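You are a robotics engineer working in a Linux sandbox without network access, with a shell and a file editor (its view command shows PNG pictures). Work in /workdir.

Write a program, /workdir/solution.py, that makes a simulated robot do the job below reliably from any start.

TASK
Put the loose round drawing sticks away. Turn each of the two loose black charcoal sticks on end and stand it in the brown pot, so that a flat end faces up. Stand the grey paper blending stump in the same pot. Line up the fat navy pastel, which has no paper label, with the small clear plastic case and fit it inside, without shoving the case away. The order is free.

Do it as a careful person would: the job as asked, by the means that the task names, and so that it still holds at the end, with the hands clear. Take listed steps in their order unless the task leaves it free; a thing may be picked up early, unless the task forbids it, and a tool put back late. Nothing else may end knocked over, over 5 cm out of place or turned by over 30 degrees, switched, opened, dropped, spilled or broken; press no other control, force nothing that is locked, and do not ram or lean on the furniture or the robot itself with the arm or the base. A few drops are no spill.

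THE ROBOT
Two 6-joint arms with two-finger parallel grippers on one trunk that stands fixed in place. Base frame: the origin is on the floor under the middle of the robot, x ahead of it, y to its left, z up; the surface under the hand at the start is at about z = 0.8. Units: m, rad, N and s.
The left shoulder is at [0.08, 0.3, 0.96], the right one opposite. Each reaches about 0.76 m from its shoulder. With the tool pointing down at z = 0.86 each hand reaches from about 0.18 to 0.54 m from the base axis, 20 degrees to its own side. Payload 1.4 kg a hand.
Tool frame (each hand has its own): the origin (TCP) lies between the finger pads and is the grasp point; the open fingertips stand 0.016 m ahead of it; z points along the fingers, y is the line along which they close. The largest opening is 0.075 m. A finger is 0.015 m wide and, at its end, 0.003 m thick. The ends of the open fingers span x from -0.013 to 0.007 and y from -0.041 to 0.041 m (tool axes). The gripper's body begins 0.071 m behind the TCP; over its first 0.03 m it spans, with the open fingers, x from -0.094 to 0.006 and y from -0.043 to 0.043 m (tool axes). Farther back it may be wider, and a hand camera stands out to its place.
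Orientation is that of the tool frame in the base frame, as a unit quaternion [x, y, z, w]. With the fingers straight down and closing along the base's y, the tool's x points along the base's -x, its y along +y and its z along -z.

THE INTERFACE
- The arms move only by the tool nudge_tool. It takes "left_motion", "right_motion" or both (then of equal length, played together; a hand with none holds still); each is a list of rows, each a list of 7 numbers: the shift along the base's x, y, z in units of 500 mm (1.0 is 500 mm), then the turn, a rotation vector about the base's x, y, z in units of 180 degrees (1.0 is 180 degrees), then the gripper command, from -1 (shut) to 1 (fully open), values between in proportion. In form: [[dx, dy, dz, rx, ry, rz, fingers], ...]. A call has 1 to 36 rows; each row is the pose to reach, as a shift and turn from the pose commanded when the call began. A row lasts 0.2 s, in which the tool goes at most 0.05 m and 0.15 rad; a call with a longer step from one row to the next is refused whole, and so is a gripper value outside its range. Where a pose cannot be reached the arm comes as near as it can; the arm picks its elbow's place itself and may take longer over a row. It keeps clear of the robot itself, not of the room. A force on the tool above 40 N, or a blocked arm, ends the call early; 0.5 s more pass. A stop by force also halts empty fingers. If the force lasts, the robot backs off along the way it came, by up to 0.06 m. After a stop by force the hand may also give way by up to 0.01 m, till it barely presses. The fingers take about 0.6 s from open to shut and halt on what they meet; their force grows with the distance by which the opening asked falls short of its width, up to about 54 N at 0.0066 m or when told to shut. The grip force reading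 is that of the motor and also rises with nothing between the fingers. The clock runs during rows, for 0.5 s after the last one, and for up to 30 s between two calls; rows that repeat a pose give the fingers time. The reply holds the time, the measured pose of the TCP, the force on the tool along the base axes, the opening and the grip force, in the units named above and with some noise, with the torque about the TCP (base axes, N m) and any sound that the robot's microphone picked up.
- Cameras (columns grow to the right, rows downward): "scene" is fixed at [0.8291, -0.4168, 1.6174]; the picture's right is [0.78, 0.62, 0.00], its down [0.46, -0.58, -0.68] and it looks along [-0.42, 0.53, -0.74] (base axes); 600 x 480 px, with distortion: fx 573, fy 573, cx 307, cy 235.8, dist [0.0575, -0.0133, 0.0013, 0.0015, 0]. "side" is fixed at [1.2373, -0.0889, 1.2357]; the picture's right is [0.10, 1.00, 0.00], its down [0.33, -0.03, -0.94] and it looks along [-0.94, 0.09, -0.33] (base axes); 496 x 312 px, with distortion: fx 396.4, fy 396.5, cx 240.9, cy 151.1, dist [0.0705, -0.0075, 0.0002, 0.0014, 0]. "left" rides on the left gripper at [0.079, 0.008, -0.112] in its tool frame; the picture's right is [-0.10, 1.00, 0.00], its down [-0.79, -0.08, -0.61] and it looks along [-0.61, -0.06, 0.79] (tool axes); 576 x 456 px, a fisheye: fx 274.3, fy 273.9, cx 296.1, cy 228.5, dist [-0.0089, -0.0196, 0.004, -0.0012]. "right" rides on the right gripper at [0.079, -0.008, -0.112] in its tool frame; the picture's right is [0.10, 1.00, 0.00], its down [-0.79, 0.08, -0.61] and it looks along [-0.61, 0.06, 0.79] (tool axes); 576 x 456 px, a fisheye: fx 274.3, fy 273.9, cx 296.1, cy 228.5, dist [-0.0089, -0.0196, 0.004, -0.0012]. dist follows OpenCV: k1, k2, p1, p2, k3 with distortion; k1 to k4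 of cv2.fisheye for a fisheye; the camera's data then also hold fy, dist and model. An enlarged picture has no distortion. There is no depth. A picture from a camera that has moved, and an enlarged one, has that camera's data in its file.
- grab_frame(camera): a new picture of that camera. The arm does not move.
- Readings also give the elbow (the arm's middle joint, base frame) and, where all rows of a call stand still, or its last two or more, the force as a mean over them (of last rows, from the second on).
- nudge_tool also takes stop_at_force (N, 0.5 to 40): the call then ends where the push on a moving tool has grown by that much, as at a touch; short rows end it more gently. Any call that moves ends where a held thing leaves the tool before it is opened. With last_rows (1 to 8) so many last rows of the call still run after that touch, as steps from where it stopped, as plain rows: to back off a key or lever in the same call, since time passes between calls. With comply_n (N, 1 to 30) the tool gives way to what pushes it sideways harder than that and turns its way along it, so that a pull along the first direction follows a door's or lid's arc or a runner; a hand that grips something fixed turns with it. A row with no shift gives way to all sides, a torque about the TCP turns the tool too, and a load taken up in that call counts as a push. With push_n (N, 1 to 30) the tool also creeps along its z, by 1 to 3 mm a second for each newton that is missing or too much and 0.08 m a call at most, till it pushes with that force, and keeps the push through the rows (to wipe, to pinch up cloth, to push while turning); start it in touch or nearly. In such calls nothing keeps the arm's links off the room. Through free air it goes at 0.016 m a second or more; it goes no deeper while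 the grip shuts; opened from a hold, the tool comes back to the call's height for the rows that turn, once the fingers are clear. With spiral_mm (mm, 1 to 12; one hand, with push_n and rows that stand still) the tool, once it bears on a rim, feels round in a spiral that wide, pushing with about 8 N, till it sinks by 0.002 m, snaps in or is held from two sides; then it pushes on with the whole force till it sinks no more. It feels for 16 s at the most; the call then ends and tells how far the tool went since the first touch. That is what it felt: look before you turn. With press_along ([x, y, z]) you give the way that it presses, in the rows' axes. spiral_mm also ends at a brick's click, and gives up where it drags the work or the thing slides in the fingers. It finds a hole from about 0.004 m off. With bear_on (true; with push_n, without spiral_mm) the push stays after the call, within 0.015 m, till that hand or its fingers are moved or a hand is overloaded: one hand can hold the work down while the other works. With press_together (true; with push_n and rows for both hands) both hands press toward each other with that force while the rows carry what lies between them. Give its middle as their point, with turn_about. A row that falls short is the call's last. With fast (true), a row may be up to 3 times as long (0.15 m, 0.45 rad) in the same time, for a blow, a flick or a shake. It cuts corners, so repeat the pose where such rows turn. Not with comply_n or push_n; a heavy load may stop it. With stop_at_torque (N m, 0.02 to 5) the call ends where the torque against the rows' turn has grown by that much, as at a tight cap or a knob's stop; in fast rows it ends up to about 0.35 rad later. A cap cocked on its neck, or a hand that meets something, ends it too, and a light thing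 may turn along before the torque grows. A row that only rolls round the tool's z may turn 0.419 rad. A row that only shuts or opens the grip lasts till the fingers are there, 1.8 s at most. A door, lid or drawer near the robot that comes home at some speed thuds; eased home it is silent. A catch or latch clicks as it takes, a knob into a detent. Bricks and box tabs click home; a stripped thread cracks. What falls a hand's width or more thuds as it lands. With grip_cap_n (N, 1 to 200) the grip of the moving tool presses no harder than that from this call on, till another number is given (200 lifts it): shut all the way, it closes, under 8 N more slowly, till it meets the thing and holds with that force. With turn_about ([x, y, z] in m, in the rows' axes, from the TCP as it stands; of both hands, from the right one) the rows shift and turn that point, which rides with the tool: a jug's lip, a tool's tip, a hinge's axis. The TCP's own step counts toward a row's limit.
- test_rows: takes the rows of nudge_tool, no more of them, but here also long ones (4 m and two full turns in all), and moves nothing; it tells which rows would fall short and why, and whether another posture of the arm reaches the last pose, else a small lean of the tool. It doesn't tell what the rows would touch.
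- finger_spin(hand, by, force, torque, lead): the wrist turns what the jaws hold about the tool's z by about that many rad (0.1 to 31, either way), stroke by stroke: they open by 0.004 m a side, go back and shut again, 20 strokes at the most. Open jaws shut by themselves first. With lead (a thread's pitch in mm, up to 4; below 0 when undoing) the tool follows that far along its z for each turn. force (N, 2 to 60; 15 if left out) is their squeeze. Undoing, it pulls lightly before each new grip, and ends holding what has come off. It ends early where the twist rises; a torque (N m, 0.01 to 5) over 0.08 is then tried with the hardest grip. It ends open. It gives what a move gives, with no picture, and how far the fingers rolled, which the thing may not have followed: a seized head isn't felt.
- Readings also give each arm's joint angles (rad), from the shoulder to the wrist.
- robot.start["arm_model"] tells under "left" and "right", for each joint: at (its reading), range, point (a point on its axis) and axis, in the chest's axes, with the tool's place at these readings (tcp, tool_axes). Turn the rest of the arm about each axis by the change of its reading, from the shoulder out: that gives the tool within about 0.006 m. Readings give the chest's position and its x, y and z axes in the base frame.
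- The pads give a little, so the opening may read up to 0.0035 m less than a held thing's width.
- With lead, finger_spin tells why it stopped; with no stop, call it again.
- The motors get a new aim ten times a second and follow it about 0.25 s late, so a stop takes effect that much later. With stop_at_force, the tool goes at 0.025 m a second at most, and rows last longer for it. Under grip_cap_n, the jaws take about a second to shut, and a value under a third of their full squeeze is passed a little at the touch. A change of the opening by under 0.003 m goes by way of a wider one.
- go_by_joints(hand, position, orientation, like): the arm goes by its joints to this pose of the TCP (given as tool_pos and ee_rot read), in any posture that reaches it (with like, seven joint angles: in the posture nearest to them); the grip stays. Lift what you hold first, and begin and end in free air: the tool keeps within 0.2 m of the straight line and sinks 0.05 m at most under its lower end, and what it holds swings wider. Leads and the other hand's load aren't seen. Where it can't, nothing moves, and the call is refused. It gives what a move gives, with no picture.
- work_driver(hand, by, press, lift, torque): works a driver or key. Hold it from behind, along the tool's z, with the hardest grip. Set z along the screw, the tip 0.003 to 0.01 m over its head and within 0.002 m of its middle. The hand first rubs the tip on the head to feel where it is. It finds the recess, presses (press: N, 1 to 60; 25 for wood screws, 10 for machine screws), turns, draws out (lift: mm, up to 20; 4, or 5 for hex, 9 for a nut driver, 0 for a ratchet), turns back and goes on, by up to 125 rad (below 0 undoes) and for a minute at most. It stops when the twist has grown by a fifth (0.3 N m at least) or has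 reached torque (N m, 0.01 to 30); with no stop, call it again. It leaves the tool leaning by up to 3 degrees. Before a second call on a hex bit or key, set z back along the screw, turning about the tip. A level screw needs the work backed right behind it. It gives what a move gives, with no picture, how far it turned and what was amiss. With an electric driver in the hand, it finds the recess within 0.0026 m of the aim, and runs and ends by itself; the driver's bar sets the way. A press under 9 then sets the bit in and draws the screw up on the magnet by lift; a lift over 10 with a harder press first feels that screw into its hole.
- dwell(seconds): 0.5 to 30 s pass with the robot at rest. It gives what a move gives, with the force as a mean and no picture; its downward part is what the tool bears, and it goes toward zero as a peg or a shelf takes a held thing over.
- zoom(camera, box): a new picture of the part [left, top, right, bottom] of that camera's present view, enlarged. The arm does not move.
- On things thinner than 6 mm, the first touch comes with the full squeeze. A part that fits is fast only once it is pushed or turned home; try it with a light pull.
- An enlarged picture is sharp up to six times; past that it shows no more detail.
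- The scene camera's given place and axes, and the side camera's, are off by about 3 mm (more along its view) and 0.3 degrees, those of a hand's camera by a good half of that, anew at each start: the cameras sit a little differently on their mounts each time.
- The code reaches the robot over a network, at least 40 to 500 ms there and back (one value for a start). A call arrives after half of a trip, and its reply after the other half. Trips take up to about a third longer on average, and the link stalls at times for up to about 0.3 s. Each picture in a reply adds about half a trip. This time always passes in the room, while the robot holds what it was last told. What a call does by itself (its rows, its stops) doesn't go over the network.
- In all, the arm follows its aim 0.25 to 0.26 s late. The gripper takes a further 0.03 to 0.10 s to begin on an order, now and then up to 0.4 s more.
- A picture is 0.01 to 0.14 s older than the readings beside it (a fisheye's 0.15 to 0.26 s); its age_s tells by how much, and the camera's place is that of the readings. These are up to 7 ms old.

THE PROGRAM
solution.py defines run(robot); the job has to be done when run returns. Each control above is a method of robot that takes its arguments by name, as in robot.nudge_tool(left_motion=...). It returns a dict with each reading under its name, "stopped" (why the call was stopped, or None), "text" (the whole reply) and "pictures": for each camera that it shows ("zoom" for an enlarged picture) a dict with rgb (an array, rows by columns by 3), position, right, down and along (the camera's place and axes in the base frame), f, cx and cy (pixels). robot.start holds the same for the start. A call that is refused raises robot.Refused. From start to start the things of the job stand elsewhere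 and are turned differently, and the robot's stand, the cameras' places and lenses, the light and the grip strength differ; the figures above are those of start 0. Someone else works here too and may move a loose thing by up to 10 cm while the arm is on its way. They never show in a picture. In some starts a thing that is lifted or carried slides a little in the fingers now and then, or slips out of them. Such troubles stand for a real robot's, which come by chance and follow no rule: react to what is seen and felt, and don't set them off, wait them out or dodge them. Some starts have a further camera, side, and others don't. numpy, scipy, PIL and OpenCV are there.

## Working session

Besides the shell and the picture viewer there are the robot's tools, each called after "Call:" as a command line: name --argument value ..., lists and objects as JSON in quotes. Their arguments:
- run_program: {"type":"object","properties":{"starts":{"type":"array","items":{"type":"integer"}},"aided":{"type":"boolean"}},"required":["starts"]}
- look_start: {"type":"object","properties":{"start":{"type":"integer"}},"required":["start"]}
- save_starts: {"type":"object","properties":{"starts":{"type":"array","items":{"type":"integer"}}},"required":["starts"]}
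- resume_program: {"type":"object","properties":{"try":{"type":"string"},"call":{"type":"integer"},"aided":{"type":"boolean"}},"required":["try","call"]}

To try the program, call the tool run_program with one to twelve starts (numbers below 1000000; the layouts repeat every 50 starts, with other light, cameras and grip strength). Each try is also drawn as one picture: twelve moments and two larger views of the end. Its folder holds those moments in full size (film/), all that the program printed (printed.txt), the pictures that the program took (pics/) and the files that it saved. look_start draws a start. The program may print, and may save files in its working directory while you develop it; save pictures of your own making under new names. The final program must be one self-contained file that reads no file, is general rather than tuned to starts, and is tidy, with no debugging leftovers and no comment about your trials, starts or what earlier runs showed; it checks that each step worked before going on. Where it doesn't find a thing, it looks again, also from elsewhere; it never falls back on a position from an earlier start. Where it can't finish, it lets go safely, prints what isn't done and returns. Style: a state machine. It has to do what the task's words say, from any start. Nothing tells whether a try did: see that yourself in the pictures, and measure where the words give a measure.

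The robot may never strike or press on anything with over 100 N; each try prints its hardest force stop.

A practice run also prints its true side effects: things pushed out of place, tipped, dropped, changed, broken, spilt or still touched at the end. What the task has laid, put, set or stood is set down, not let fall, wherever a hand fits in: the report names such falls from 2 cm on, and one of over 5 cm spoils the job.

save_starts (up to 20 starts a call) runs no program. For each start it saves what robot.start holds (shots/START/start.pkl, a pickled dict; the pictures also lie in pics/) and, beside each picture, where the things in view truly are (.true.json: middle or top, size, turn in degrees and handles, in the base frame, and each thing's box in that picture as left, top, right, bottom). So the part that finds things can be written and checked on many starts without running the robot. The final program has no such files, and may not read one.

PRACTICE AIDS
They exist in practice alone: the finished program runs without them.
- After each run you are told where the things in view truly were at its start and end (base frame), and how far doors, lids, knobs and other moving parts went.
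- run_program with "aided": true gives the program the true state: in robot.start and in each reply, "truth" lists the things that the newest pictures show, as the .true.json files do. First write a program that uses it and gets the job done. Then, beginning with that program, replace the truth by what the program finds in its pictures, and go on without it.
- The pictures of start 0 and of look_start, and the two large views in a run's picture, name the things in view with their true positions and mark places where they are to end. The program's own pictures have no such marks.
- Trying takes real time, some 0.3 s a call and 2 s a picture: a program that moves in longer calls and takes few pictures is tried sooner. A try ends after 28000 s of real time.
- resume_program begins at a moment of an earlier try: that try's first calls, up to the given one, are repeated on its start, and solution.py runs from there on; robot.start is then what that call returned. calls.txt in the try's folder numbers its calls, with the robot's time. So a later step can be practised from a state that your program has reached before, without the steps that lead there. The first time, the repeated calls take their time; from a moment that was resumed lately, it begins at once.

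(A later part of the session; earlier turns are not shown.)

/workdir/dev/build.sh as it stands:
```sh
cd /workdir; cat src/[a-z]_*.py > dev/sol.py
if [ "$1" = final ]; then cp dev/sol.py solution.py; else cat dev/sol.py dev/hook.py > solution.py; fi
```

Call:
run_program --starts '[740,1063,1101,1104,1107,1112,1118,1120,1125,1133,1139,1146]' --aided true

```text
start 740: the program ran to its end; ended at 340 s after 190 calls; force stops 0; side effects: none; picture: runs/081_start740/film.png
truly, at the start (base frame, m): charcoal stick middle [0.54, 0.156, 0.805], turned 93.0 degrees; brush water pot middle [0.785, 0.153, 0.842], turned -88.0 degrees; charcoal stick middle [0.429, 0.03, 0.805], turned -173.0 degrees; paper blending stump middle [0.335, 0.209, 0.807], turned 60.0 degrees; fat pastel middle [0.361, -0.094, 0.811], turned 17.0 degrees; clear case top [0.489, -0.223, 0.804], turned 22.0 degrees; clear pastel case middle [0.489, -0.223, 0.813], turned 22.0 degrees; blue working pastel middle [0.644, 0.299, 0.812], turned -7.0 degrees; square pastel middle [0.61, -0.454, 0.815], turned -90.0 degrees; pastel dish middle [0.65, 0.28, 0.807], turned -94.0 degrees; green working pastel middle [0.644, 0.227, 0.812], turned -7.0 degrees; red working pastel middle [0.656, 0.335, 0.812], turned -1.0 degrees; yellow working pastel middle [0.656, 0.263, 0.812], turned -1.0 degrees; square pastel middle [0.63, -0.5, 0.815], turned -90.0 degrees; square pastel middle [0.61, -0.548, 0.815], turned -89.0 degrees; square pastel middle [0.63, -0.548, 0.814], turned -90.0 degrees
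truly, at the end (base frame, m): charcoal stick middle [0.798, 0.148, 0.859], turned -52.0 degrees; brush water pot middle [0.785, 0.153, 0.842], turned -88.0 degrees; charcoal stick middle [0.774, 0.162, 0.866], turned -21.0 degrees; paper blending stump middle [0.776, 0.133, 0.872], turned -103.0 degrees; fat pastel middle [0.486, -0.223, 0.815], turned 22.0 degrees; clear case top [0.489, -0.223, 0.804], turned 22.0 degrees; clear pastel case middle [0.489, -0.223, 0.813], turned 22.0 degrees; square pastel middle [0.61, -0.454, 0.815], turned -90.0 degrees; square pastel middle [0.61, -0.501, 0.815], turned -90.0 degrees; square pastel middle [0.63, -0.454, 0.815], turned -89.0 degrees; square pastel middle [0.63, -0.5, 0.815], turned -90.0 degrees; square pastel middle [0.65, -0.453, 0.815], turned -90.0 degrees; square pastel middle [0.65, -0.5, 0.815], turned -90.0 degrees
Everything is put away.
ap gr st ap gr st ap gr la ap gr st ap gr al in t=336

start 1063: the program ran to its end; ended at 330 s after 197 calls; force stops 0; side effects: none; picture: runs/081_start1063/film.png
truly, at the start (base frame, m): charcoal stick middle [0.473, 0.058, 0.805], turned -166.0 degrees; brush water pot middle [0.664, 0.018, 0.842], turned 160.0 degrees; charcoal stick middle [0.355, 0.271, 0.805], turned 9.0 degrees; paper blending stump middle [0.265, 0.25, 0.807], turned 86.0 degrees; fat pastel middle [0.377, -0.002, 0.811], turned 150.0 degrees; clear case top [0.339, -0.132, 0.804], turned 126.0 degrees; clear pastel case middle [0.339, -0.132, 0.813], turned 126.0 degrees; square pastel middle [0.56, -0.404, 0.815], turned -90.0 degrees; green working pastel middle [0.594, 0.277, 0.812], turned -7.0 degrees; blue working pastel middle [0.594, 0.349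, 0.812], turned -7.0 degrees; square pastel middle [0.58, -0.404, 0.815], turned -89.0 degrees; yellow working pastel middle [0.606, 0.313, 0.812], turned -1.0 degrees; pastel dish middle [0.6, 0.33, 0.807], turned -94.0 degrees; square pastel middle [0.56, -0.451, 0.815], turned -90.0 degrees; square pastel middle [0.6, -0.403, 0.815], turned -90.0 degrees; red working pastel middle [0.606, 0.385, 0.812], turned -1.0 degrees
truly, at the end (base frame, m): charcoal stick middle [0.667, -0.001, 0.862], turned 56.0 degrees; brush water pot middle [0.664, 0.018, 0.842], turned 160.0 degrees; charcoal stick middle [0.685, 0.017, 0.863], turned -56.0 degrees; paper blending stump middle [0.676, 0.01, 0.866], turned -58.0 degrees; fat pastel middle [0.338, -0.133, 0.815], turned 126.0 degrees; clear case top [0.339, -0.132, 0.804], turned 126.0 degrees; square pastel middle [0.56, -0.451, 0.815], turned -90.0 degrees; square pastel middle [0.56, -0.498, 0.815], turned -89.0 degrees; square pastel middle [0.56, -0.404, 0.815], turned -90.0 degrees; square pastel middle [0.56, -0.544, 0.815], turned -90.0 degrees; clear pastel case middle [0.339, -0.132, 0.813], turned 126.0 degrees; square pastel middle [0.58, -0.45, 0.815], turned -90.0 degrees; square pastel middle [0.58, -0.498, 0.814], turned -90.0 degrees; square pastel middle [0.56, -0.592, 0.815], turned -90.0 degrees; square pastel middle [0.58, -0.404, 0.815], turned -89.0 degrees; square pastel middle [0.58, -0.545, 0.814], turned -90.0 degrees
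Everything is put away.
ap gr st ap gr la ap gr st ap gr al in ap gr st t=325

start 1101: the program ran to its end; ended at 347 s after 178 calls; force stops 0; side effects: none; picture: runs/081_start1101/film.png
truly, at the start (base frame, m): charcoal stick middle [0.568, 0.087, 0.805], turned 169.0 degrees; brush water pot middle [0.75, 0.021, 0.842], turned 144.0 degrees; charcoal stick middle [0.537, -0.037, 0.805], turned 128.0 degrees; paper blending stump middle [0.468, 0.15, 0.807], turned 94.0 degrees; fat pastel middle [0.377, 0.007, 0.811], turned 63.0 degrees; clear case top [0.455, -0.234, 0.804], turned 172.0 degrees; clear pastel case middle [0.455, -0.234, 0.813], turned 172.0 degrees; blue working pastel middle [0.694, 0.249, 0.812], turned -7.0 degrees; red working pastel middle [0.706, 0.285, 0.812], turned -1.0 degrees; pastel dish middle [0.7, 0.23, 0.807], turned -94.0 degrees; yellow working pastel middle [0.706, 0.213, 0.812], turned -1.0 degrees; green working pastel middle [0.694, 0.177, 0.812], turned -7.0 degrees; square pastel middle [0.66, -0.504, 0.815], turned -90.0 degrees; sanguine pastel pencil middle [0.74, 0.42, 0.804], turned -2.0 degrees; square pastel middle [0.66, -0.551, 0.815], turned -90.0 degrees; indigo pastel pencil middle [0.74, 0.455, 0.804], turned 2.0 degrees
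truly, at the end (base frame, m): charcoal stick middle [0.753, 0.028, 0.866], turned -37.0 degrees; brush water pot middle [0.75, 0.021, 0.842], turned 144.0 degrees; charcoal stick middle [0.729, 0.025, 0.864], turned 161.0 degrees; paper blending stump middle [0.752, -0.002, 0.874], turned -106.0 degrees; fat pastel middle [0.462, -0.233, 0.815], turned -8.0 degrees; clear case top [0.455, -0.234, 0.804], turned 173.0 degrees; clear pastel case middle [0.455, -0.234, 0.813], turned 173.0 degrees
Everything is put away.
ap gr st ap gr st ap gr al in ap gr la ap gr st t=342

start 1104: the program ran to its end; ended at 317 s after 166 calls; force stops 0; side effects: none; picture: runs/081_start1104/film.png
truly, at the start (base frame, m): charcoal stick middle [0.501, 0.004, 0.805], turned -92.0 degrees; brush water pot middle [0.709, 0.017, 0.842], turned 154.0 degrees; charcoal stick middle [0.368, 0.191, 0.805], turned -161.0 degrees; paper blending stump middle [0.331, 0.088, 0.807], turned 166.0 degrees; fat pastel middle [0.402, -0.021, 0.811], turned -64.0 degrees; clear case top [0.362, -0.195, 0.804], turned 17.0 degrees; clear pastel case middle [0.362, -0.195, 0.813], turned 17.0 degrees; blue working pastel middle [0.594, 0.249, 0.812], turned -7.0 degrees; red working pastel middle [0.606, 0.285, 0.812], turned -1.0 degrees; pastel dish middle [0.6, 0.23, 0.807], turned -94.0 degrees; yellow working pastel middle [0.606, 0.213, 0.812], turned -1.0 degrees; green working pastel middle [0.594, 0.177, 0.812], turned -7.0 degrees; square pastel middle [0.56, -0.504, 0.815], turned -90.0 degrees; sanguine pastel pencil middle [0.64, 0.42, 0.804], turned -2.0 degrees; square pastel middle [0.58, -0.504, 0.815], turned -89.0 degrees; square pastel middle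 [0.6, -0.503, 0.815], turned -90.0 degrees
truly, at the end (base frame, m): charcoal stick middle [0.735, 0.017, 0.866], turned 170.0 degrees; brush water pot middle [0.709, 0.017, 0.842], turned 154.0 degrees; charcoal stick middle [0.704, -0.005, 0.865], turned 64.0 degrees; paper blending stump middle [0.716, 0.005, 0.866], turned 102.0 degrees; fat pastel middle [0.361, -0.197, 0.815], turned -163.0 degrees; clear case top [0.362, -0.195, 0.804], turned 17.0 degrees; clear pastel case middle [0.362, -0.195, 0.813], turned 17.0 degrees; square pastel middle [0.56, -0.504, 0.815], turned -90.0 degrees; square pastel middle [0.56, -0.551, 0.815], turned -90.0 degrees; square pastel middle [0.58, -0.504, 0.815], turned -89.0 degrees; square pastel middle [0.56, -0.598, 0.815], turned -89.0 degrees; square pastel middle [0.58, -0.55, 0.815], turned -90.0 degrees; square pastel middle [0.6, -0.503, 0.815], turned -90.0 degrees; square pastel middle [0.58, -0.598, 0.814], turned -90.0 degrees; square pastel middle [0.56, -0.644, 0.815], turned -90.0 degrees; square pastel middle [0.6, -0.55, 0.815], turned -90.0 degrees
Everything is put away.
ap gr st ap gr st ap gr st ap gr al in t=312

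start 1107: the program ran to its end; ended at 411 s after 191 calls; force stops 0; side effects: none; picture: runs/081_start1107/film.png
truly, at the start (base frame, m): charcoal stick middle [0.555, 0.069, 0.805], turned -60.0 degrees; brush water pot middle [0.746, 0.13, 0.842], turned -1.0 degrees; charcoal stick middle [0.439, 0.251, 0.805], turned 138.0 degrees; paper blending stump middle [0.353, 0.04, 0.807], turned 102.0 degrees; fat pastel middle [0.429, -0.019, 0.811], turned 3.0 degrees; clear case top [0.458, -0.249, 0.804], turned -25.0 degrees; clear pastel case middle [0.458, -0.249, 0.813], turned -25.0 degrees; blue working pastel middle [0.644, 0.299, 0.812], turned -7.0 degrees; green working pastel middle [0.644, 0.227, 0.812], turned -7.0 degrees; pastel dish middle [0.65, 0.28, 0.807], turned -94.0 degrees; red working pastel middle [0.656, 0.335, 0.812], turned -1.0 degrees; yellow working pastel middle [0.656, 0.263, 0.812], turned -1.0 degrees; square pastel middle [0.61, -0.454, 0.815], turned -90.0 degrees; square pastel middle [0.63, -0.454, 0.815], turned -89.0 degrees; square pastel middle [0.61, -0.501, 0.815], turned -90.0 degrees; square pastel middle [0.65, -0.453, 0.815], turned -90.0 degrees
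truly, at the end (base frame, m): charcoal stick middle [0.75, 0.136, 0.866], turned -8.0 degrees; brush water pot middle [0.746, 0.13, 0.842], turned -1.0 degrees; charcoal stick middle [0.756, 0.154, 0.866], turned -125.0 degrees; paper blending stump middle [0.751, 0.109, 0.873], turned 115.0 degrees; fat pastel middle [0.458, -0.248, 0.815], turned -25.0 degrees; clear case top [0.458, -0.249, 0.804], turned -25.0 degrees; clear pastel case middle [0.458, -0.249, 0.813], turned -25.0 degrees; square pastel middle [0.61, -0.454, 0.815], turned -90.0 degrees; square pastel middle [0.61, -0.501, 0.815], turned -90.0 degrees; square pastel middle [0.61, -0.548, 0.815], turned -89.0 degrees; square pastel middle [0.61, -0.594, 0.815], turned -90.0 degrees; square pastel middle [0.63, -0.454, 0.815], turned -89.0 degrees; square pastel middle [0.63, -0.5, 0.815], turned -90.0 degrees; square pastel middle [0.63, -0.548, 0.814], turned -90.0 degrees
Everything is put away.
ap gr st ap gr al in ap gr st ap gr la ap gr st t=405

start 1112: the program ran to its end; ended at 383 s after 193 calls; force stops 0; side effects: none; picture: runs/081_start1112/film.png
truly, at the start (base frame, m): charcoal stick middle [0.532, 0.17, 0.805], turned -72.0 degrees; brush water pot middle [0.77, 0.069, 0.842], turned -3.0 degrees; charcoal stick middle [0.495, 0.07, 0.805], turned 168.0 degrees; paper blending stump middle [0.349, 0.153, 0.807], turned -70.0 degrees; fat pastel middle [0.415, -0.152, 0.811], turned -66.0 degrees; clear case top [0.515, -0.045, 0.804], turned 119.0 degrees; square pastel middle [0.61, -0.404, 0.815], turned -90.0 degrees; green working pastel middle [0.644, 0.277, 0.812], turned -7.0 degrees; blue working pastel middle [0.644, 0.349, 0.812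], turned -7.0 degrees; square pastel middle [0.63, -0.404, 0.815], turned -89.0 degrees; pastel dish middle [0.65, 0.33, 0.807], turned -94.0 degrees; yellow working pastel middle [0.656, 0.313, 0.812], turned -1.0 degrees; square pastel middle [0.61, -0.451, 0.815], turned -90.0 degrees; red working pastel middle [0.656, 0.385, 0.812], turned -1.0 degrees; square pastel middle [0.65, -0.403, 0.815], turned -90.0 degrees; square pastel middle [0.63, -0.45, 0.815], turned -90.0 degrees
truly, at the end (base frame, m): charcoal stick middle [0.786, 0.086, 0.866], turned -126.0 degrees; brush water pot middle [0.77, 0.069, 0.842], turned -3.0 degrees; charcoal stick middle [0.769, 0.08, 0.866], turned -20.0 degrees; paper blending stump middle [0.776, 0.056, 0.866], turned -43.0 degrees; fat pastel middle [0.511, -0.044, 0.815], turned -61.0 degrees; clear case top [0.513, -0.046, 0.804], turned 119.0 degrees; square pastel middle [0.61, -0.451, 0.815], turned -90.0 degrees; square pastel middle [0.61, -0.498, 0.815], turned -89.0 degrees; square pastel middle [0.61, -0.404, 0.815], turned -90.0 degrees; square pastel middle [0.61, -0.544, 0.815], turned -90.0 degrees; square pastel middle [0.63, -0.45, 0.815], turned -90.0 degrees; square pastel middle [0.61, -0.592, 0.815], turned -90.0 degrees; square pastel middle [0.63, -0.498, 0.814], turned -90.0 degrees; square pastel middle [0.63, -0.404, 0.815], turned -89.0 degrees; square pastel middle [0.63, -0.545, 0.814], turned -90.0 degrees; square pastel middle [0.63, -0.592, 0.815], turned -90.0 degrees
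Everything is put away.
ap gr st ap ap gr st ap gr al in ap gr la ap gr st t=379

start 1118: the program ran to its end; ended at 273 s after 156 calls; force stops 0; side effects: none; picture: runs/081_start1118/film.png
truly, at the start (base frame, m): charcoal stick middle [0.516, 0.151, 0.805], turned 85.0 degrees; brush water pot middle [0.652, 0.037, 0.842], turned -104.0 degrees; charcoal stick middle [0.357, 0.218, 0.805], turned -68.0 degrees; paper blending stump middle [0.365, 0.063, 0.807], turned 6.0 degrees; fat pastel middle [0.386, -0.064, 0.811], turned -140.0 degrees; clear case top [0.536, 0.014, 0.804], turned 6.0 degrees; square pastel middle [0.61, -0.404, 0.815], turned -90.0 degrees; green working pastel middle [0.644, 0.277, 0.812], turned -7.0 degrees; blue working pastel middle [0.644, 0.349, 0.812], turned -7.0 degrees; square pastel middle [0.63, -0.404, 0.815], turned -89.0 degrees; pastel dish middle [0.65, 0.33, 0.807], turned -94.0 degrees; yellow working pastel middle [0.656, 0.313, 0.812], turned -1.0 degrees; square pastel middle [0.61, -0.451, 0.815], turned -90.0 degrees; red working pastel middle [0.656, 0.385, 0.812], turned -1.0 degrees; square pastel middle [0.65, -0.403, 0.815], turned -90.0 degrees; square pastel middle [0.63, -0.45, 0.815], turned -90.0 degrees
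truly, at the end (base frame, m): charcoal stick middle [0.658, 0.014, 0.865], turned -93.0 degrees; brush water pot middle [0.652, 0.037, 0.842], turned -104.0 degrees; charcoal stick middle [0.666, 0.056, 0.865], turned 35.0 degrees; paper blending stump middle [0.676, 0.035, 0.875], turned -12.0 degrees; fat pastel middle [0.537, 0.018, 0.815], turned -173.0 degrees; clear case top [0.536, 0.016, 0.804], turned 7.0 degrees; square pastel middle [0.61, -0.451, 0.815], turned -90.0 degrees; square pastel middle [0.61, -0.498, 0.815], turned -89.0 degrees; square pastel middle [0.61, -0.404, 0.815], turned -90.0 degrees; square pastel middle [0.61, -0.544, 0.815], turned -90.0 degrees; square pastel middle [0.61, -0.592, 0.815], turned -90.0 degrees; square pastel middle [0.63, -0.45, 0.815], turned -90.0 degrees; square pastel middle [0.63, -0.498, 0.814], turned -90.0 degrees; square pastel middle [0.63, -0.404, 0.815], turned -89.0 degrees; square pastel middle [0.63, -0.545, 0.814], turned -90.0 degrees; square pastel middle [0.63, -0.592, 0.815], turned -90.0 degrees
Everything is put away.
ap gr st ap gr st ap gr st ap gr al in t=268

start 1120: the program ran to its end; ended at 313 s after 177 calls; force stops 0; side effects: none; picture: runs/081_start1120/film.png
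truly, at the start (base frame, m): charcoal stick middle [0.55, 0.16, 0.805], turned -90.0 degrees; brush water pot middle [0.73, 0.042, 0.842], turned -101.0 degrees; charcoal stick middle [0.507, 0.241, 0.805], turned -71.0 degrees; paper blending stump middle [0.361, 0.168, 0.807], turned -167.0 degrees; fat pastel middle [0.422, -0.07, 0.811], turned 79.0 degrees; clear case top [0.428, 0.024, 0.804], turned 157.0 degrees; square pastel middle [0.61, -0.404, 0.815], turned -90.0 degrees; green working pastel middle [0.644, 0.277, 0.812], turned -7.0 degrees; blue working pastel middle [0.644, 0.349, 0.812], turned -7.0 degrees; square pastel middle [0.63, -0.404, 0.815], turned -89.0 degrees; pastel dish middle [0.65, 0.33, 0.807], turned -94.0 degrees; yellow working pastel middle [0.656, 0.313, 0.812], turned -1.0 degrees; square pastel middle [0.61, -0.451, 0.815], turned -90.0 degrees; red working pastel middle [0.656, 0.385, 0.812], turned -1.0 degrees; square pastel middle [0.65, -0.403, 0.815], turned -90.0 degrees; square pastel middle [0.63, -0.45, 0.815], turned -90.0 degrees
truly, at the end (base frame, m): charcoal stick middle [0.73, 0.02, 0.865], turned 100.0 degrees; brush water pot middle [0.73, 0.042, 0.842], turned -101.0 degrees; charcoal stick middle [0.753, 0.053, 0.866], turned -136.0 degrees; paper blending stump middle [0.749, 0.031, 0.873], turned 140.0 degrees; fat pastel middle [0.43, 0.025, 0.815], turned 158.0 degrees; clear case top [0.429, 0.025, 0.804], turned 158.0 degrees; square pastel middle [0.61, -0.451, 0.815], turned -90.0 degrees; square pastel middle [0.61, -0.404, 0.815], turned -90.0 degrees; square pastel middle [0.61, -0.498, 0.815], turned -89.0 degrees; square pastel middle [0.61, -0.544, 0.815], turned -90.0 degrees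; square pastel middle [0.63, -0.45, 0.815], turned -90.0 degrees; square pastel middle [0.63, -0.404, 0.815], turned -89.0 degrees; square pastel middle [0.63, -0.498, 0.814], turned -90.0 degrees; square pastel middle [0.61, -0.592, 0.815], turned -90.0 degrees; square pastel middle [0.63, -0.545, 0.814], turned -90.0 degrees; square pastel middle [0.65, -0.45, 0.815], turned -90.0 degrees
Everything is put away.
ap gr st ap gr st ap gr st ap gr al re al in t=309

start 1125: the program ran to its end; ended at 393 s after 195 calls; force stops 0; side effects: none; picture: runs/081_start1125/film.png
truly, at the start (base frame, m): charcoal stick middle [0.46, 0.134, 0.805], turned -61.0 degrees; brush water pot middle [0.766, 0.075, 0.842], turned -133.0 degrees; charcoal stick middle [0.433, -0.012, 0.805], turned -132.0 degrees; paper blending stump middle [0.355, -0.019, 0.807], turned 91.0 degrees; fat pastel middle [0.3, -0.069, 0.811], turned 169.0 degrees; clear case top [0.401, -0.23, 0.804], turned 88.0 degrees; clear pastel case middle [0.401, -0.23, 0.813], turned 88.0 degrees; blue working pastel middle [0.594, 0.299, 0.812], turned -7.0 degrees; pastel dish middle [0.6, 0.28, 0.807], turned -94.0 degrees; green working pastel middle [0.594, 0.227, 0.812], turned -7.0 degrees; yellow working pastel middle [0.606, 0.263, 0.812], turned -1.0 degrees; red working pastel middle [0.606, 0.335, 0.812], turned -1.0 degrees; square pastel middle [0.56, -0.454, 0.815], turned -90.0 degrees; square pastel middle [0.58, -0.454, 0.815], turned -89.0 degrees; square pastel middle [0.6, -0.453, 0.815], turned -90.0 degrees; square pastel middle [0.56, -0.501, 0.815], turned -90.0 degrees
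truly, at the end (base frame, m): charcoal stick middle [0.776, 0.061, 0.862], turned -34.0 degrees; brush water pot middle [0.766, 0.075, 0.842], turned -133.0 degrees; charcoal stick middle [0.783, 0.075, 0.862], turned 155.0 degrees; paper blending stump middle [0.775, 0.089, 0.867], turned 18.0 degrees; fat pastel middle [0.401, -0.228, 0.815], turned 86.0 degrees; clear case top [0.401, -0.23, 0.804], turned 88.0 degrees; clear pastel case middle [0.401, -0.23, 0.813], turned 88.0 degrees; square pastel middle [0.56, -0.454, 0.815], turned -90.0 degrees; square pastel middle [0.56, -0.501, 0.815], turned -90.0 degrees; square pastel middle [0.56, -0.548, 0.815], turned -89.0 degrees; square pastel middle [0.58, -0.454, 0.815], turned -89.0 degrees; square pastel middle [0.56, -0.594, 0.815], turned -90.0 degrees; square pastel middle [0.58, -0.5, 0.815], turned -90.0 degrees; square pastel middle [0.58, -0.548, 0.814], turned -90.0 degrees; square pastel middle [0.56, -0.642, 0.815], turned -90.0 degrees; square pastel middle [0.58, -0.595, 0.814], turned -90.0 degrees
Everything is put away.
ap gr st ap gr la ap gr st ap gr al in ap gr la ap gr st t=388

start 1133: the program ran to its end; ended at 330 s after 176 calls; force stops 0; side effects: none; picture: runs/081_start1133/film.png
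truly, at the start (base frame, m): charcoal stick middle [0.513, 0.079, 0.805], turned 86.0 degrees; brush water pot middle [0.744, 0.101, 0.842], turned 21.0 degrees; charcoal stick middle [0.365, 0.088, 0.805], turned -87.0 degrees; paper blending stump middle [0.419, 0.297, 0.807], turned 174.0 degrees; fat pastel middle [0.386, -0.157, 0.811], turned 23.0 degrees; clear case top [0.426, 0.014, 0.804], turned 89.0 degrees; square pastel middle [0.61, -0.404, 0.815], turned -90.0 degrees; green working pastel middle [0.644, 0.277, 0.812], turned -7.0 degrees; blue working pastel middle [0.644, 0.349, 0.812], turned -7.0 degrees; pastel dish middle [0.65, 0.33, 0.807], turned -94.0 degrees; yellow working pastel middle [0.656, 0.313, 0.812], turned -1.0 degrees; square pastel middle [0.61, -0.451, 0.815], turned -90.0 degrees; red working pastel middle [0.656, 0.385, 0.812], turned -1.0 degrees; square pastel middle [0.63, -0.45, 0.815], turned -90.0 degrees; square pastel middle [0.61, -0.498, 0.815], turned -89.0 degrees; clear pastel case middle [0.426, 0.014, 0.813], turned 89.0 degrees
truly, at the end (base frame, m): charcoal stick middle [0.762, 0.117, 0.866], turned 38.0 degrees; brush water pot middle [0.744, 0.101, 0.842], turned 21.0 degrees; charcoal stick middle [0.728, 0.091, 0.862], turned 2.0 degrees; paper blending stump middle [0.754, 0.092, 0.866], turned -42.0 degrees; fat pastel middle [0.426, 0.018, 0.815], turned 90.0 degrees; clear case top [0.425, 0.014, 0.804], turned 90.0 degrees; square pastel middle [0.61, -0.451, 0.815], turned -90.0 degrees; square pastel middle [0.61, -0.498, 0.815], turned -89.0 degrees; square pastel middle [0.61, -0.404, 0.815], turned -90.0 degrees; square pastel middle [0.61, -0.544, 0.815], turned -90.0 degrees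; square pastel middle [0.61, -0.592, 0.815], turned -90.0 degrees; square pastel middle [0.63, -0.45, 0.815], turned -90.0 degrees; square pastel middle [0.63, -0.498, 0.814], turned -90.0 degrees; square pastel middle [0.63, -0.404, 0.815], turned -89.0 degrees; square pastel middle [0.63, -0.545, 0.814], turned -90.0 degrees
Everything is put away.
ap gr st ap gr st ap gr al in ap gr la ap gr st t=326

start 1139: the program ran to its end; ended at 470 s after 248 calls; force stops 0; side effects: none; picture: runs/081_start1139/film.png
truly, at the start (base frame, m): charcoal stick middle [0.47, -0.056, 0.805], turned 10.0 degrees; brush water pot middle [0.78, 0.037, 0.842], turned 157.0 degrees; charcoal stick middle [0.385, 0.02, 0.805], turned -6.0 degrees; paper blending stump middle [0.301, 0.174, 0.807], turned 101.0 degrees; fat pastel middle [0.375, -0.062, 0.811], turned -86.0 degrees; clear case top [0.382, -0.197, 0.804], turned 119.0 degrees; clear pastel case middle [0.382, -0.197, 0.813], turned 119.0 degrees; blue working pastel middle [0.594, 0.249, 0.812], turned -7.0 degrees; red working pastel middle [0.606, 0.285, 0.812], turned -1.0 degrees; pastel dish middle [0.6, 0.23, 0.807], turned -94.0 degrees; yellow working pastel middle [0.606, 0.213, 0.812], turned -1.0 degrees; green working pastel middle [0.594, 0.177, 0.812], turned -7.0 degrees; square pastel middle [0.56, -0.504, 0.815], turned -90.0 degrees; sanguine pastel pencil middle [0.64, 0.42, 0.804], turned -2.0 degrees; square pastel middle [0.58, -0.504, 0.815], turned -89.0 degrees; indigo pastel pencil middle [0.64, 0.455, 0.804], turned 2.0 degrees
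truly, at the end (base frame, m): charcoal stick middle [0.757, 0.034, 0.864], turned -49.0 degrees; brush water pot middle [0.78, 0.037, 0.842], turned 157.0 degrees; charcoal stick middle [0.794, 0.043, 0.86], turned -17.0 degrees; paper blending stump middle [0.768, 0.041, 0.876], turned 77.0 degrees; fat pastel middle [0.379, -0.196, 0.815], turned -62.0 degrees; clear case top [0.379, -0.198, 0.804], turned 119.0 degrees; clear pastel case middle [0.379, -0.198, 0.813], turned 119.0 degrees; square pastel middle [0.56, -0.504, 0.815], turned -90.0 degrees; square pastel middle [0.56, -0.551, 0.815], turned -90.0 degrees; square pastel middle [0.56, -0.598, 0.815], turned -89.0 degrees; square pastel middle [0.58, -0.504, 0.815], turned -89.0 degrees; square pastel middle [0.58, -0.55, 0.815], turned -90.0 degrees; square pastel middle [0.56, -0.644, 0.815], turned -90.0 degrees; square pastel middle [0.58, -0.598, 0.814], turned -90.0 degrees; square pastel middle [0.6, -0.503, 0.815], turned -90.0 degrees; square pastel middle [0.6, -0.55, 0.815], turned -90.0 degrees
Everything is put away.
ap gr la ap gr st ap gr al in ap gr st ap ap gr st la ap gr la ap gr st t=467

start 1146: the program ran to its end; ended at 281 s after 146 calls; force stops 0; side effects: none; picture: runs/081_start1146/film.png
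truly, at the start (base frame, m): charcoal stick middle [0.55, 0.06, 0.805], turned -90.0 degrees; brush water pot middle [0.684, 0.066, 0.842], turned 119.0 degrees; charcoal stick middle [0.472, 0.048, 0.805], turned 51.0 degrees; paper blending stump middle [0.351, 0.097, 0.807], turned -80.0 degrees; fat pastel middle [0.383, -0.229, 0.811], turned 68.0 degrees; clear case top [0.487, -0.151, 0.804], turned 114.0 degrees; clear pastel case middle [0.487, -0.151, 0.813], turned 114.0 degrees; blue working pastel middle [0.644, 0.249, 0.812], turned -7.0 degrees; red working pastel middle [0.656, 0.285, 0.812], turned -1.0 degrees; pastel dish middle [0.65, 0.23, 0.807], turned -94.0 degrees; yellow working pastel middle [0.656, 0.213, 0.812], turned -1.0 degrees; green working pastel middle [0.644, 0.177, 0.812], turned -7.0 degrees; square pastel middle [0.61, -0.504, 0.815], turned -90.0 degrees; square pastel middle [0.63, -0.504, 0.815], turned -89.0 degrees; sanguine pastel pencil middle [0.69, 0.42, 0.804], turned -2.0 degrees; square pastel middle [0.65, -0.503, 0.815], turned -90.0 degrees
truly, at the end (base frame, m): charcoal stick middle [0.702, 0.077, 0.864], turned -107.0 degrees; brush water pot middle [0.684, 0.066, 0.842], turned 119.0 degrees; charcoal stick middle [0.694, 0.046, 0.865], turned 124.0 degrees; paper blending stump middle [0.697, 0.063, 0.866], turned -177.0 degrees; fat pastel middle [0.486, -0.149, 0.815], turned 117.0 degrees; clear case top [0.486, -0.151, 0.804], turned 115.0 degrees; square pastel middle [0.61, -0.504, 0.815], turned -90.0 degrees; square pastel middle [0.61, -0.551, 0.815], turned -90.0 degrees; square pastel middle [0.63, -0.504, 0.815], turned -89.0 degrees; square pastel middle [0.61, -0.598, 0.815], turned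 -89.0 degrees; clear pastel case middle [0.486, -0.151, 0.813], turned 115.0 degrees; square pastel middle [0.63, -0.55, 0.815], turned -90.0 degrees
Everything is put away.
ap gr st ap gr st ap gr al in ap gr st t=277
```

```bash
cd /workdir && python3 - <<'E'
import glob,re
for d in sorted(glob.glob('runs/081_*')):
    G={}
    for l in open(d+'/moves.txt'):
        m=re.match(r'#(\d+) .* G(-?\d+)',l)
        if m: G[int(m[1])]=int(m[2])
    o=[];cur=[]
    for l in open(d+'/log.txt'):
        m=re.match(r'  fingers #(\d+) (\d+) gap ([\d.]+)',l)
        if not m: continue
        n,a,g=int(m[1]),int(m[2]),m[3]
        if a in(10,11): cur.append(g)
        elif a==0 and cur: o.append(','.join(cur)+'>%d'%G.get(n,-1)); cur=[]
    print(d[9:],*o)
E
grep -v "^  swing\|^  go\|^  spot" runs/081_start1139/log.txt | cut -c1-160 | awk '/^CHOOSE/{c++} c>=5' | head -50
```

```text
start1063 10.9>17 11.2,10.2>25 9.3,10.6>21
start1101 10.6>21 10.8>18 9.3,10.6>23
start1104 10.8>19 11.2,11.2,10.0,11.2,11.2,10.0>27
start1107 10.5>22 10.8>21 11.1,11.1,11.1,11.1,11.1,11.1>18
start1112 10.5>20 10.9>20 10.9>18
start1118 10.5>21 10.9>18
start1120 10.8>17 11.2,11.0>19
start1125 10.6>21 11.3,10.3>24 10.8>19
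start1133 10.5>24 11.0>18
start1139 11.3,10.4>17 11.1,10.7>22 10.7>22
start1146 10.8>20 11.0>16
start740 10.5>22 10.8>20 10.5>23
CHOOSE #152 t=280
  plan bl 295,170,807 y101 s0.76 left b14 r0 cost 2.1 
APPROACH #152 t=280
  near #155 None d   T[bl 284,91,807 y101 t125 f797]
SURVEY #155 t=291
  edge 0.240 stood 2 boxed True things 4
CHOOSE #161 t=300
  plan bl 275,85,807 y102 s0.78 left b14 r3 cost 2.7 
APPROACH #161 t=300
  near #164 bl 285,94,808 y99 s0.91 d 9.5,8.9,1.0  T[bl 284,91,807 y101 t125 f797]
GRIP #164 t=311
  touch #166 True misread 0.9 miss 1.7,3.7,-0.6
  near #168 bl 287,94,806 y100 s0.91 d 2.5,-0.1,-1.5  T[bl 284,91,807 y101 t125 f797]
  fingers #169 0 gap 13.3 at 292,47,818  =>  T[ch 764,51,864 y114 t111 f804] T[po 780,37,842 y157 t0]
  fingers #170 0 gap 12.9 at 292,47,818  =>  T[bl 283,91,807 y100 t90 f800] T[po 780,37,842 y157 t0]
STAND #171 t=322
  held #173 43.7,0.0,22.1 -> 36.3,1.3,37.7 b14->36 s0.69  true-in-tool 31,-1,41 wt21  T[bl 282,91,829 y100 t81 f800]
  held #176 36.3,1.3,37.7 -> 36.9,0.6,38.8 b36->37 s0.70  true-in-tool 35,-3,38 wt88  T[bl 662,144,979 y166 t89 f906]
  pot #176 po 781,39,837 y0 s0.58 d 3,5,-5 tilt [ 1.1 -1.6]  T[po 780,37,842 y157 t0]
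LAY #176 t=331
  touch #180 True misread 5.7 miss 1.1,-1.5,0.4
  fingers #181 38 gap 37.8 at 292,47,814  T[bl 283,92,807 y100 t82 f799] T[po 780,37,842 y157 t0] =>  T[bl 283,92,807 y100 t82 f799] T[po 780,37,842 y157 t0]
SURVEY #182 t=346
  edge 0.240 stood 2 boxed True things 4
CHOOSE #188 t=354
  plan bl 273,86,807 y101 s0.70 right b0 r0 cost 9.0 via bl 330,60,807 y-120 s0.00
APPROACH #188 t=354
  near #191 bl 285,75,803 y98 s0.87 d 11.9,-11.6,-4.2  T[bl 283,92,807 y100 t82 f799]
GRIP #191 t=367
  touch #193 True misread 1.2 miss 2.3,-3.9,-0.0
  near #195 bl 289,76,801 y98 s0.89 d 3.2,1.0,-5.7  T[bl 283,92,807 y100 t82 f799]
  touch #197 True misread 0.9 miss -0.6,-1.1,-0.0
  near #199 bl 289,76,802 y98 s0.90 d 0.4,0.2,-5.2  T[bl 283,92,807 y100 t82 f799]
  fingers #200 0 gap 13.3 at 278,75,815  =>  T[bl 271,90,808 y100 t79 f799] T[po 780,37,842 y157 t0]
  fingers #201 0 gap 12.9 at 278,75,816  =>  T[bl 271,90,808 y100 t79 f799] T[po 780,37,842 y157 t0]
LAY #202 t=382
  touch #205 True misread 1.4 miss -0.5,-0.0,-0.1
  fingers #206 38 gap 37.7 at 338,56,817  T[bl 327,73,808 y62 t80 f798] T[po 780,37,842 y157 t0] =>  T[bl 329,72,807 y62 t59 f797] T[po 780,37,842 y157 t0]
SURVEY #207 t=395
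  edge 0.240 stood 2 boxed True things 4
CHOOSE #216 t=403
  plan bl 319,66,807 y62 s0.70 left b14 r0 cost 3.5 
APPROACH #216 t=403
  near #219 bl 326,69,807 y60 s0.96 d 6.1,2.6,0.5  T[bl 329,72,807 y62 t59 f797]
GRIP #219 t=414
  touch #221 True misread 1.0 miss 2.0,0.2,-0.0
  near #223 bl 327,70,806 y60 s0.91 d 1.2,1.2,-1.0  T[bl 329,72,807 y62 t59 f797]
  fingers #224 0 gap 13.3 at 344,108,817  =>  T[bl 326,74,807 y62 t57 f797] T[po 780,37,842 y157 t0]
  fingers #225 0 gap 12.9 at 344,108,817  =>  T[bl 326,74,807 y62 t57 f797] T[po 780,37,842 y157 t0]
STAND #226 t=425
```

```bash
cd /workdir && sh dev/build.sh final && cp solution.py dev/cand_082.py && rm -rf dev/src_082 && cp -r src dev/src_082 && md5sum solution.py && wc -l solution.py && awk 'length>100' solution.py | wc -l; python3 -m pyflakes solution.py 2>&1 | head; grep -n "open(\|truth\|pickle\|print(" solution.py
```

```text
57058fd56b3c95621278ff760def07be  solution.py
1593 solution.py
0
python3.13: No module named pyflakes
1586:        print("Not done: " + "; ".join(undone) if undone else "Everything is put away.")
```

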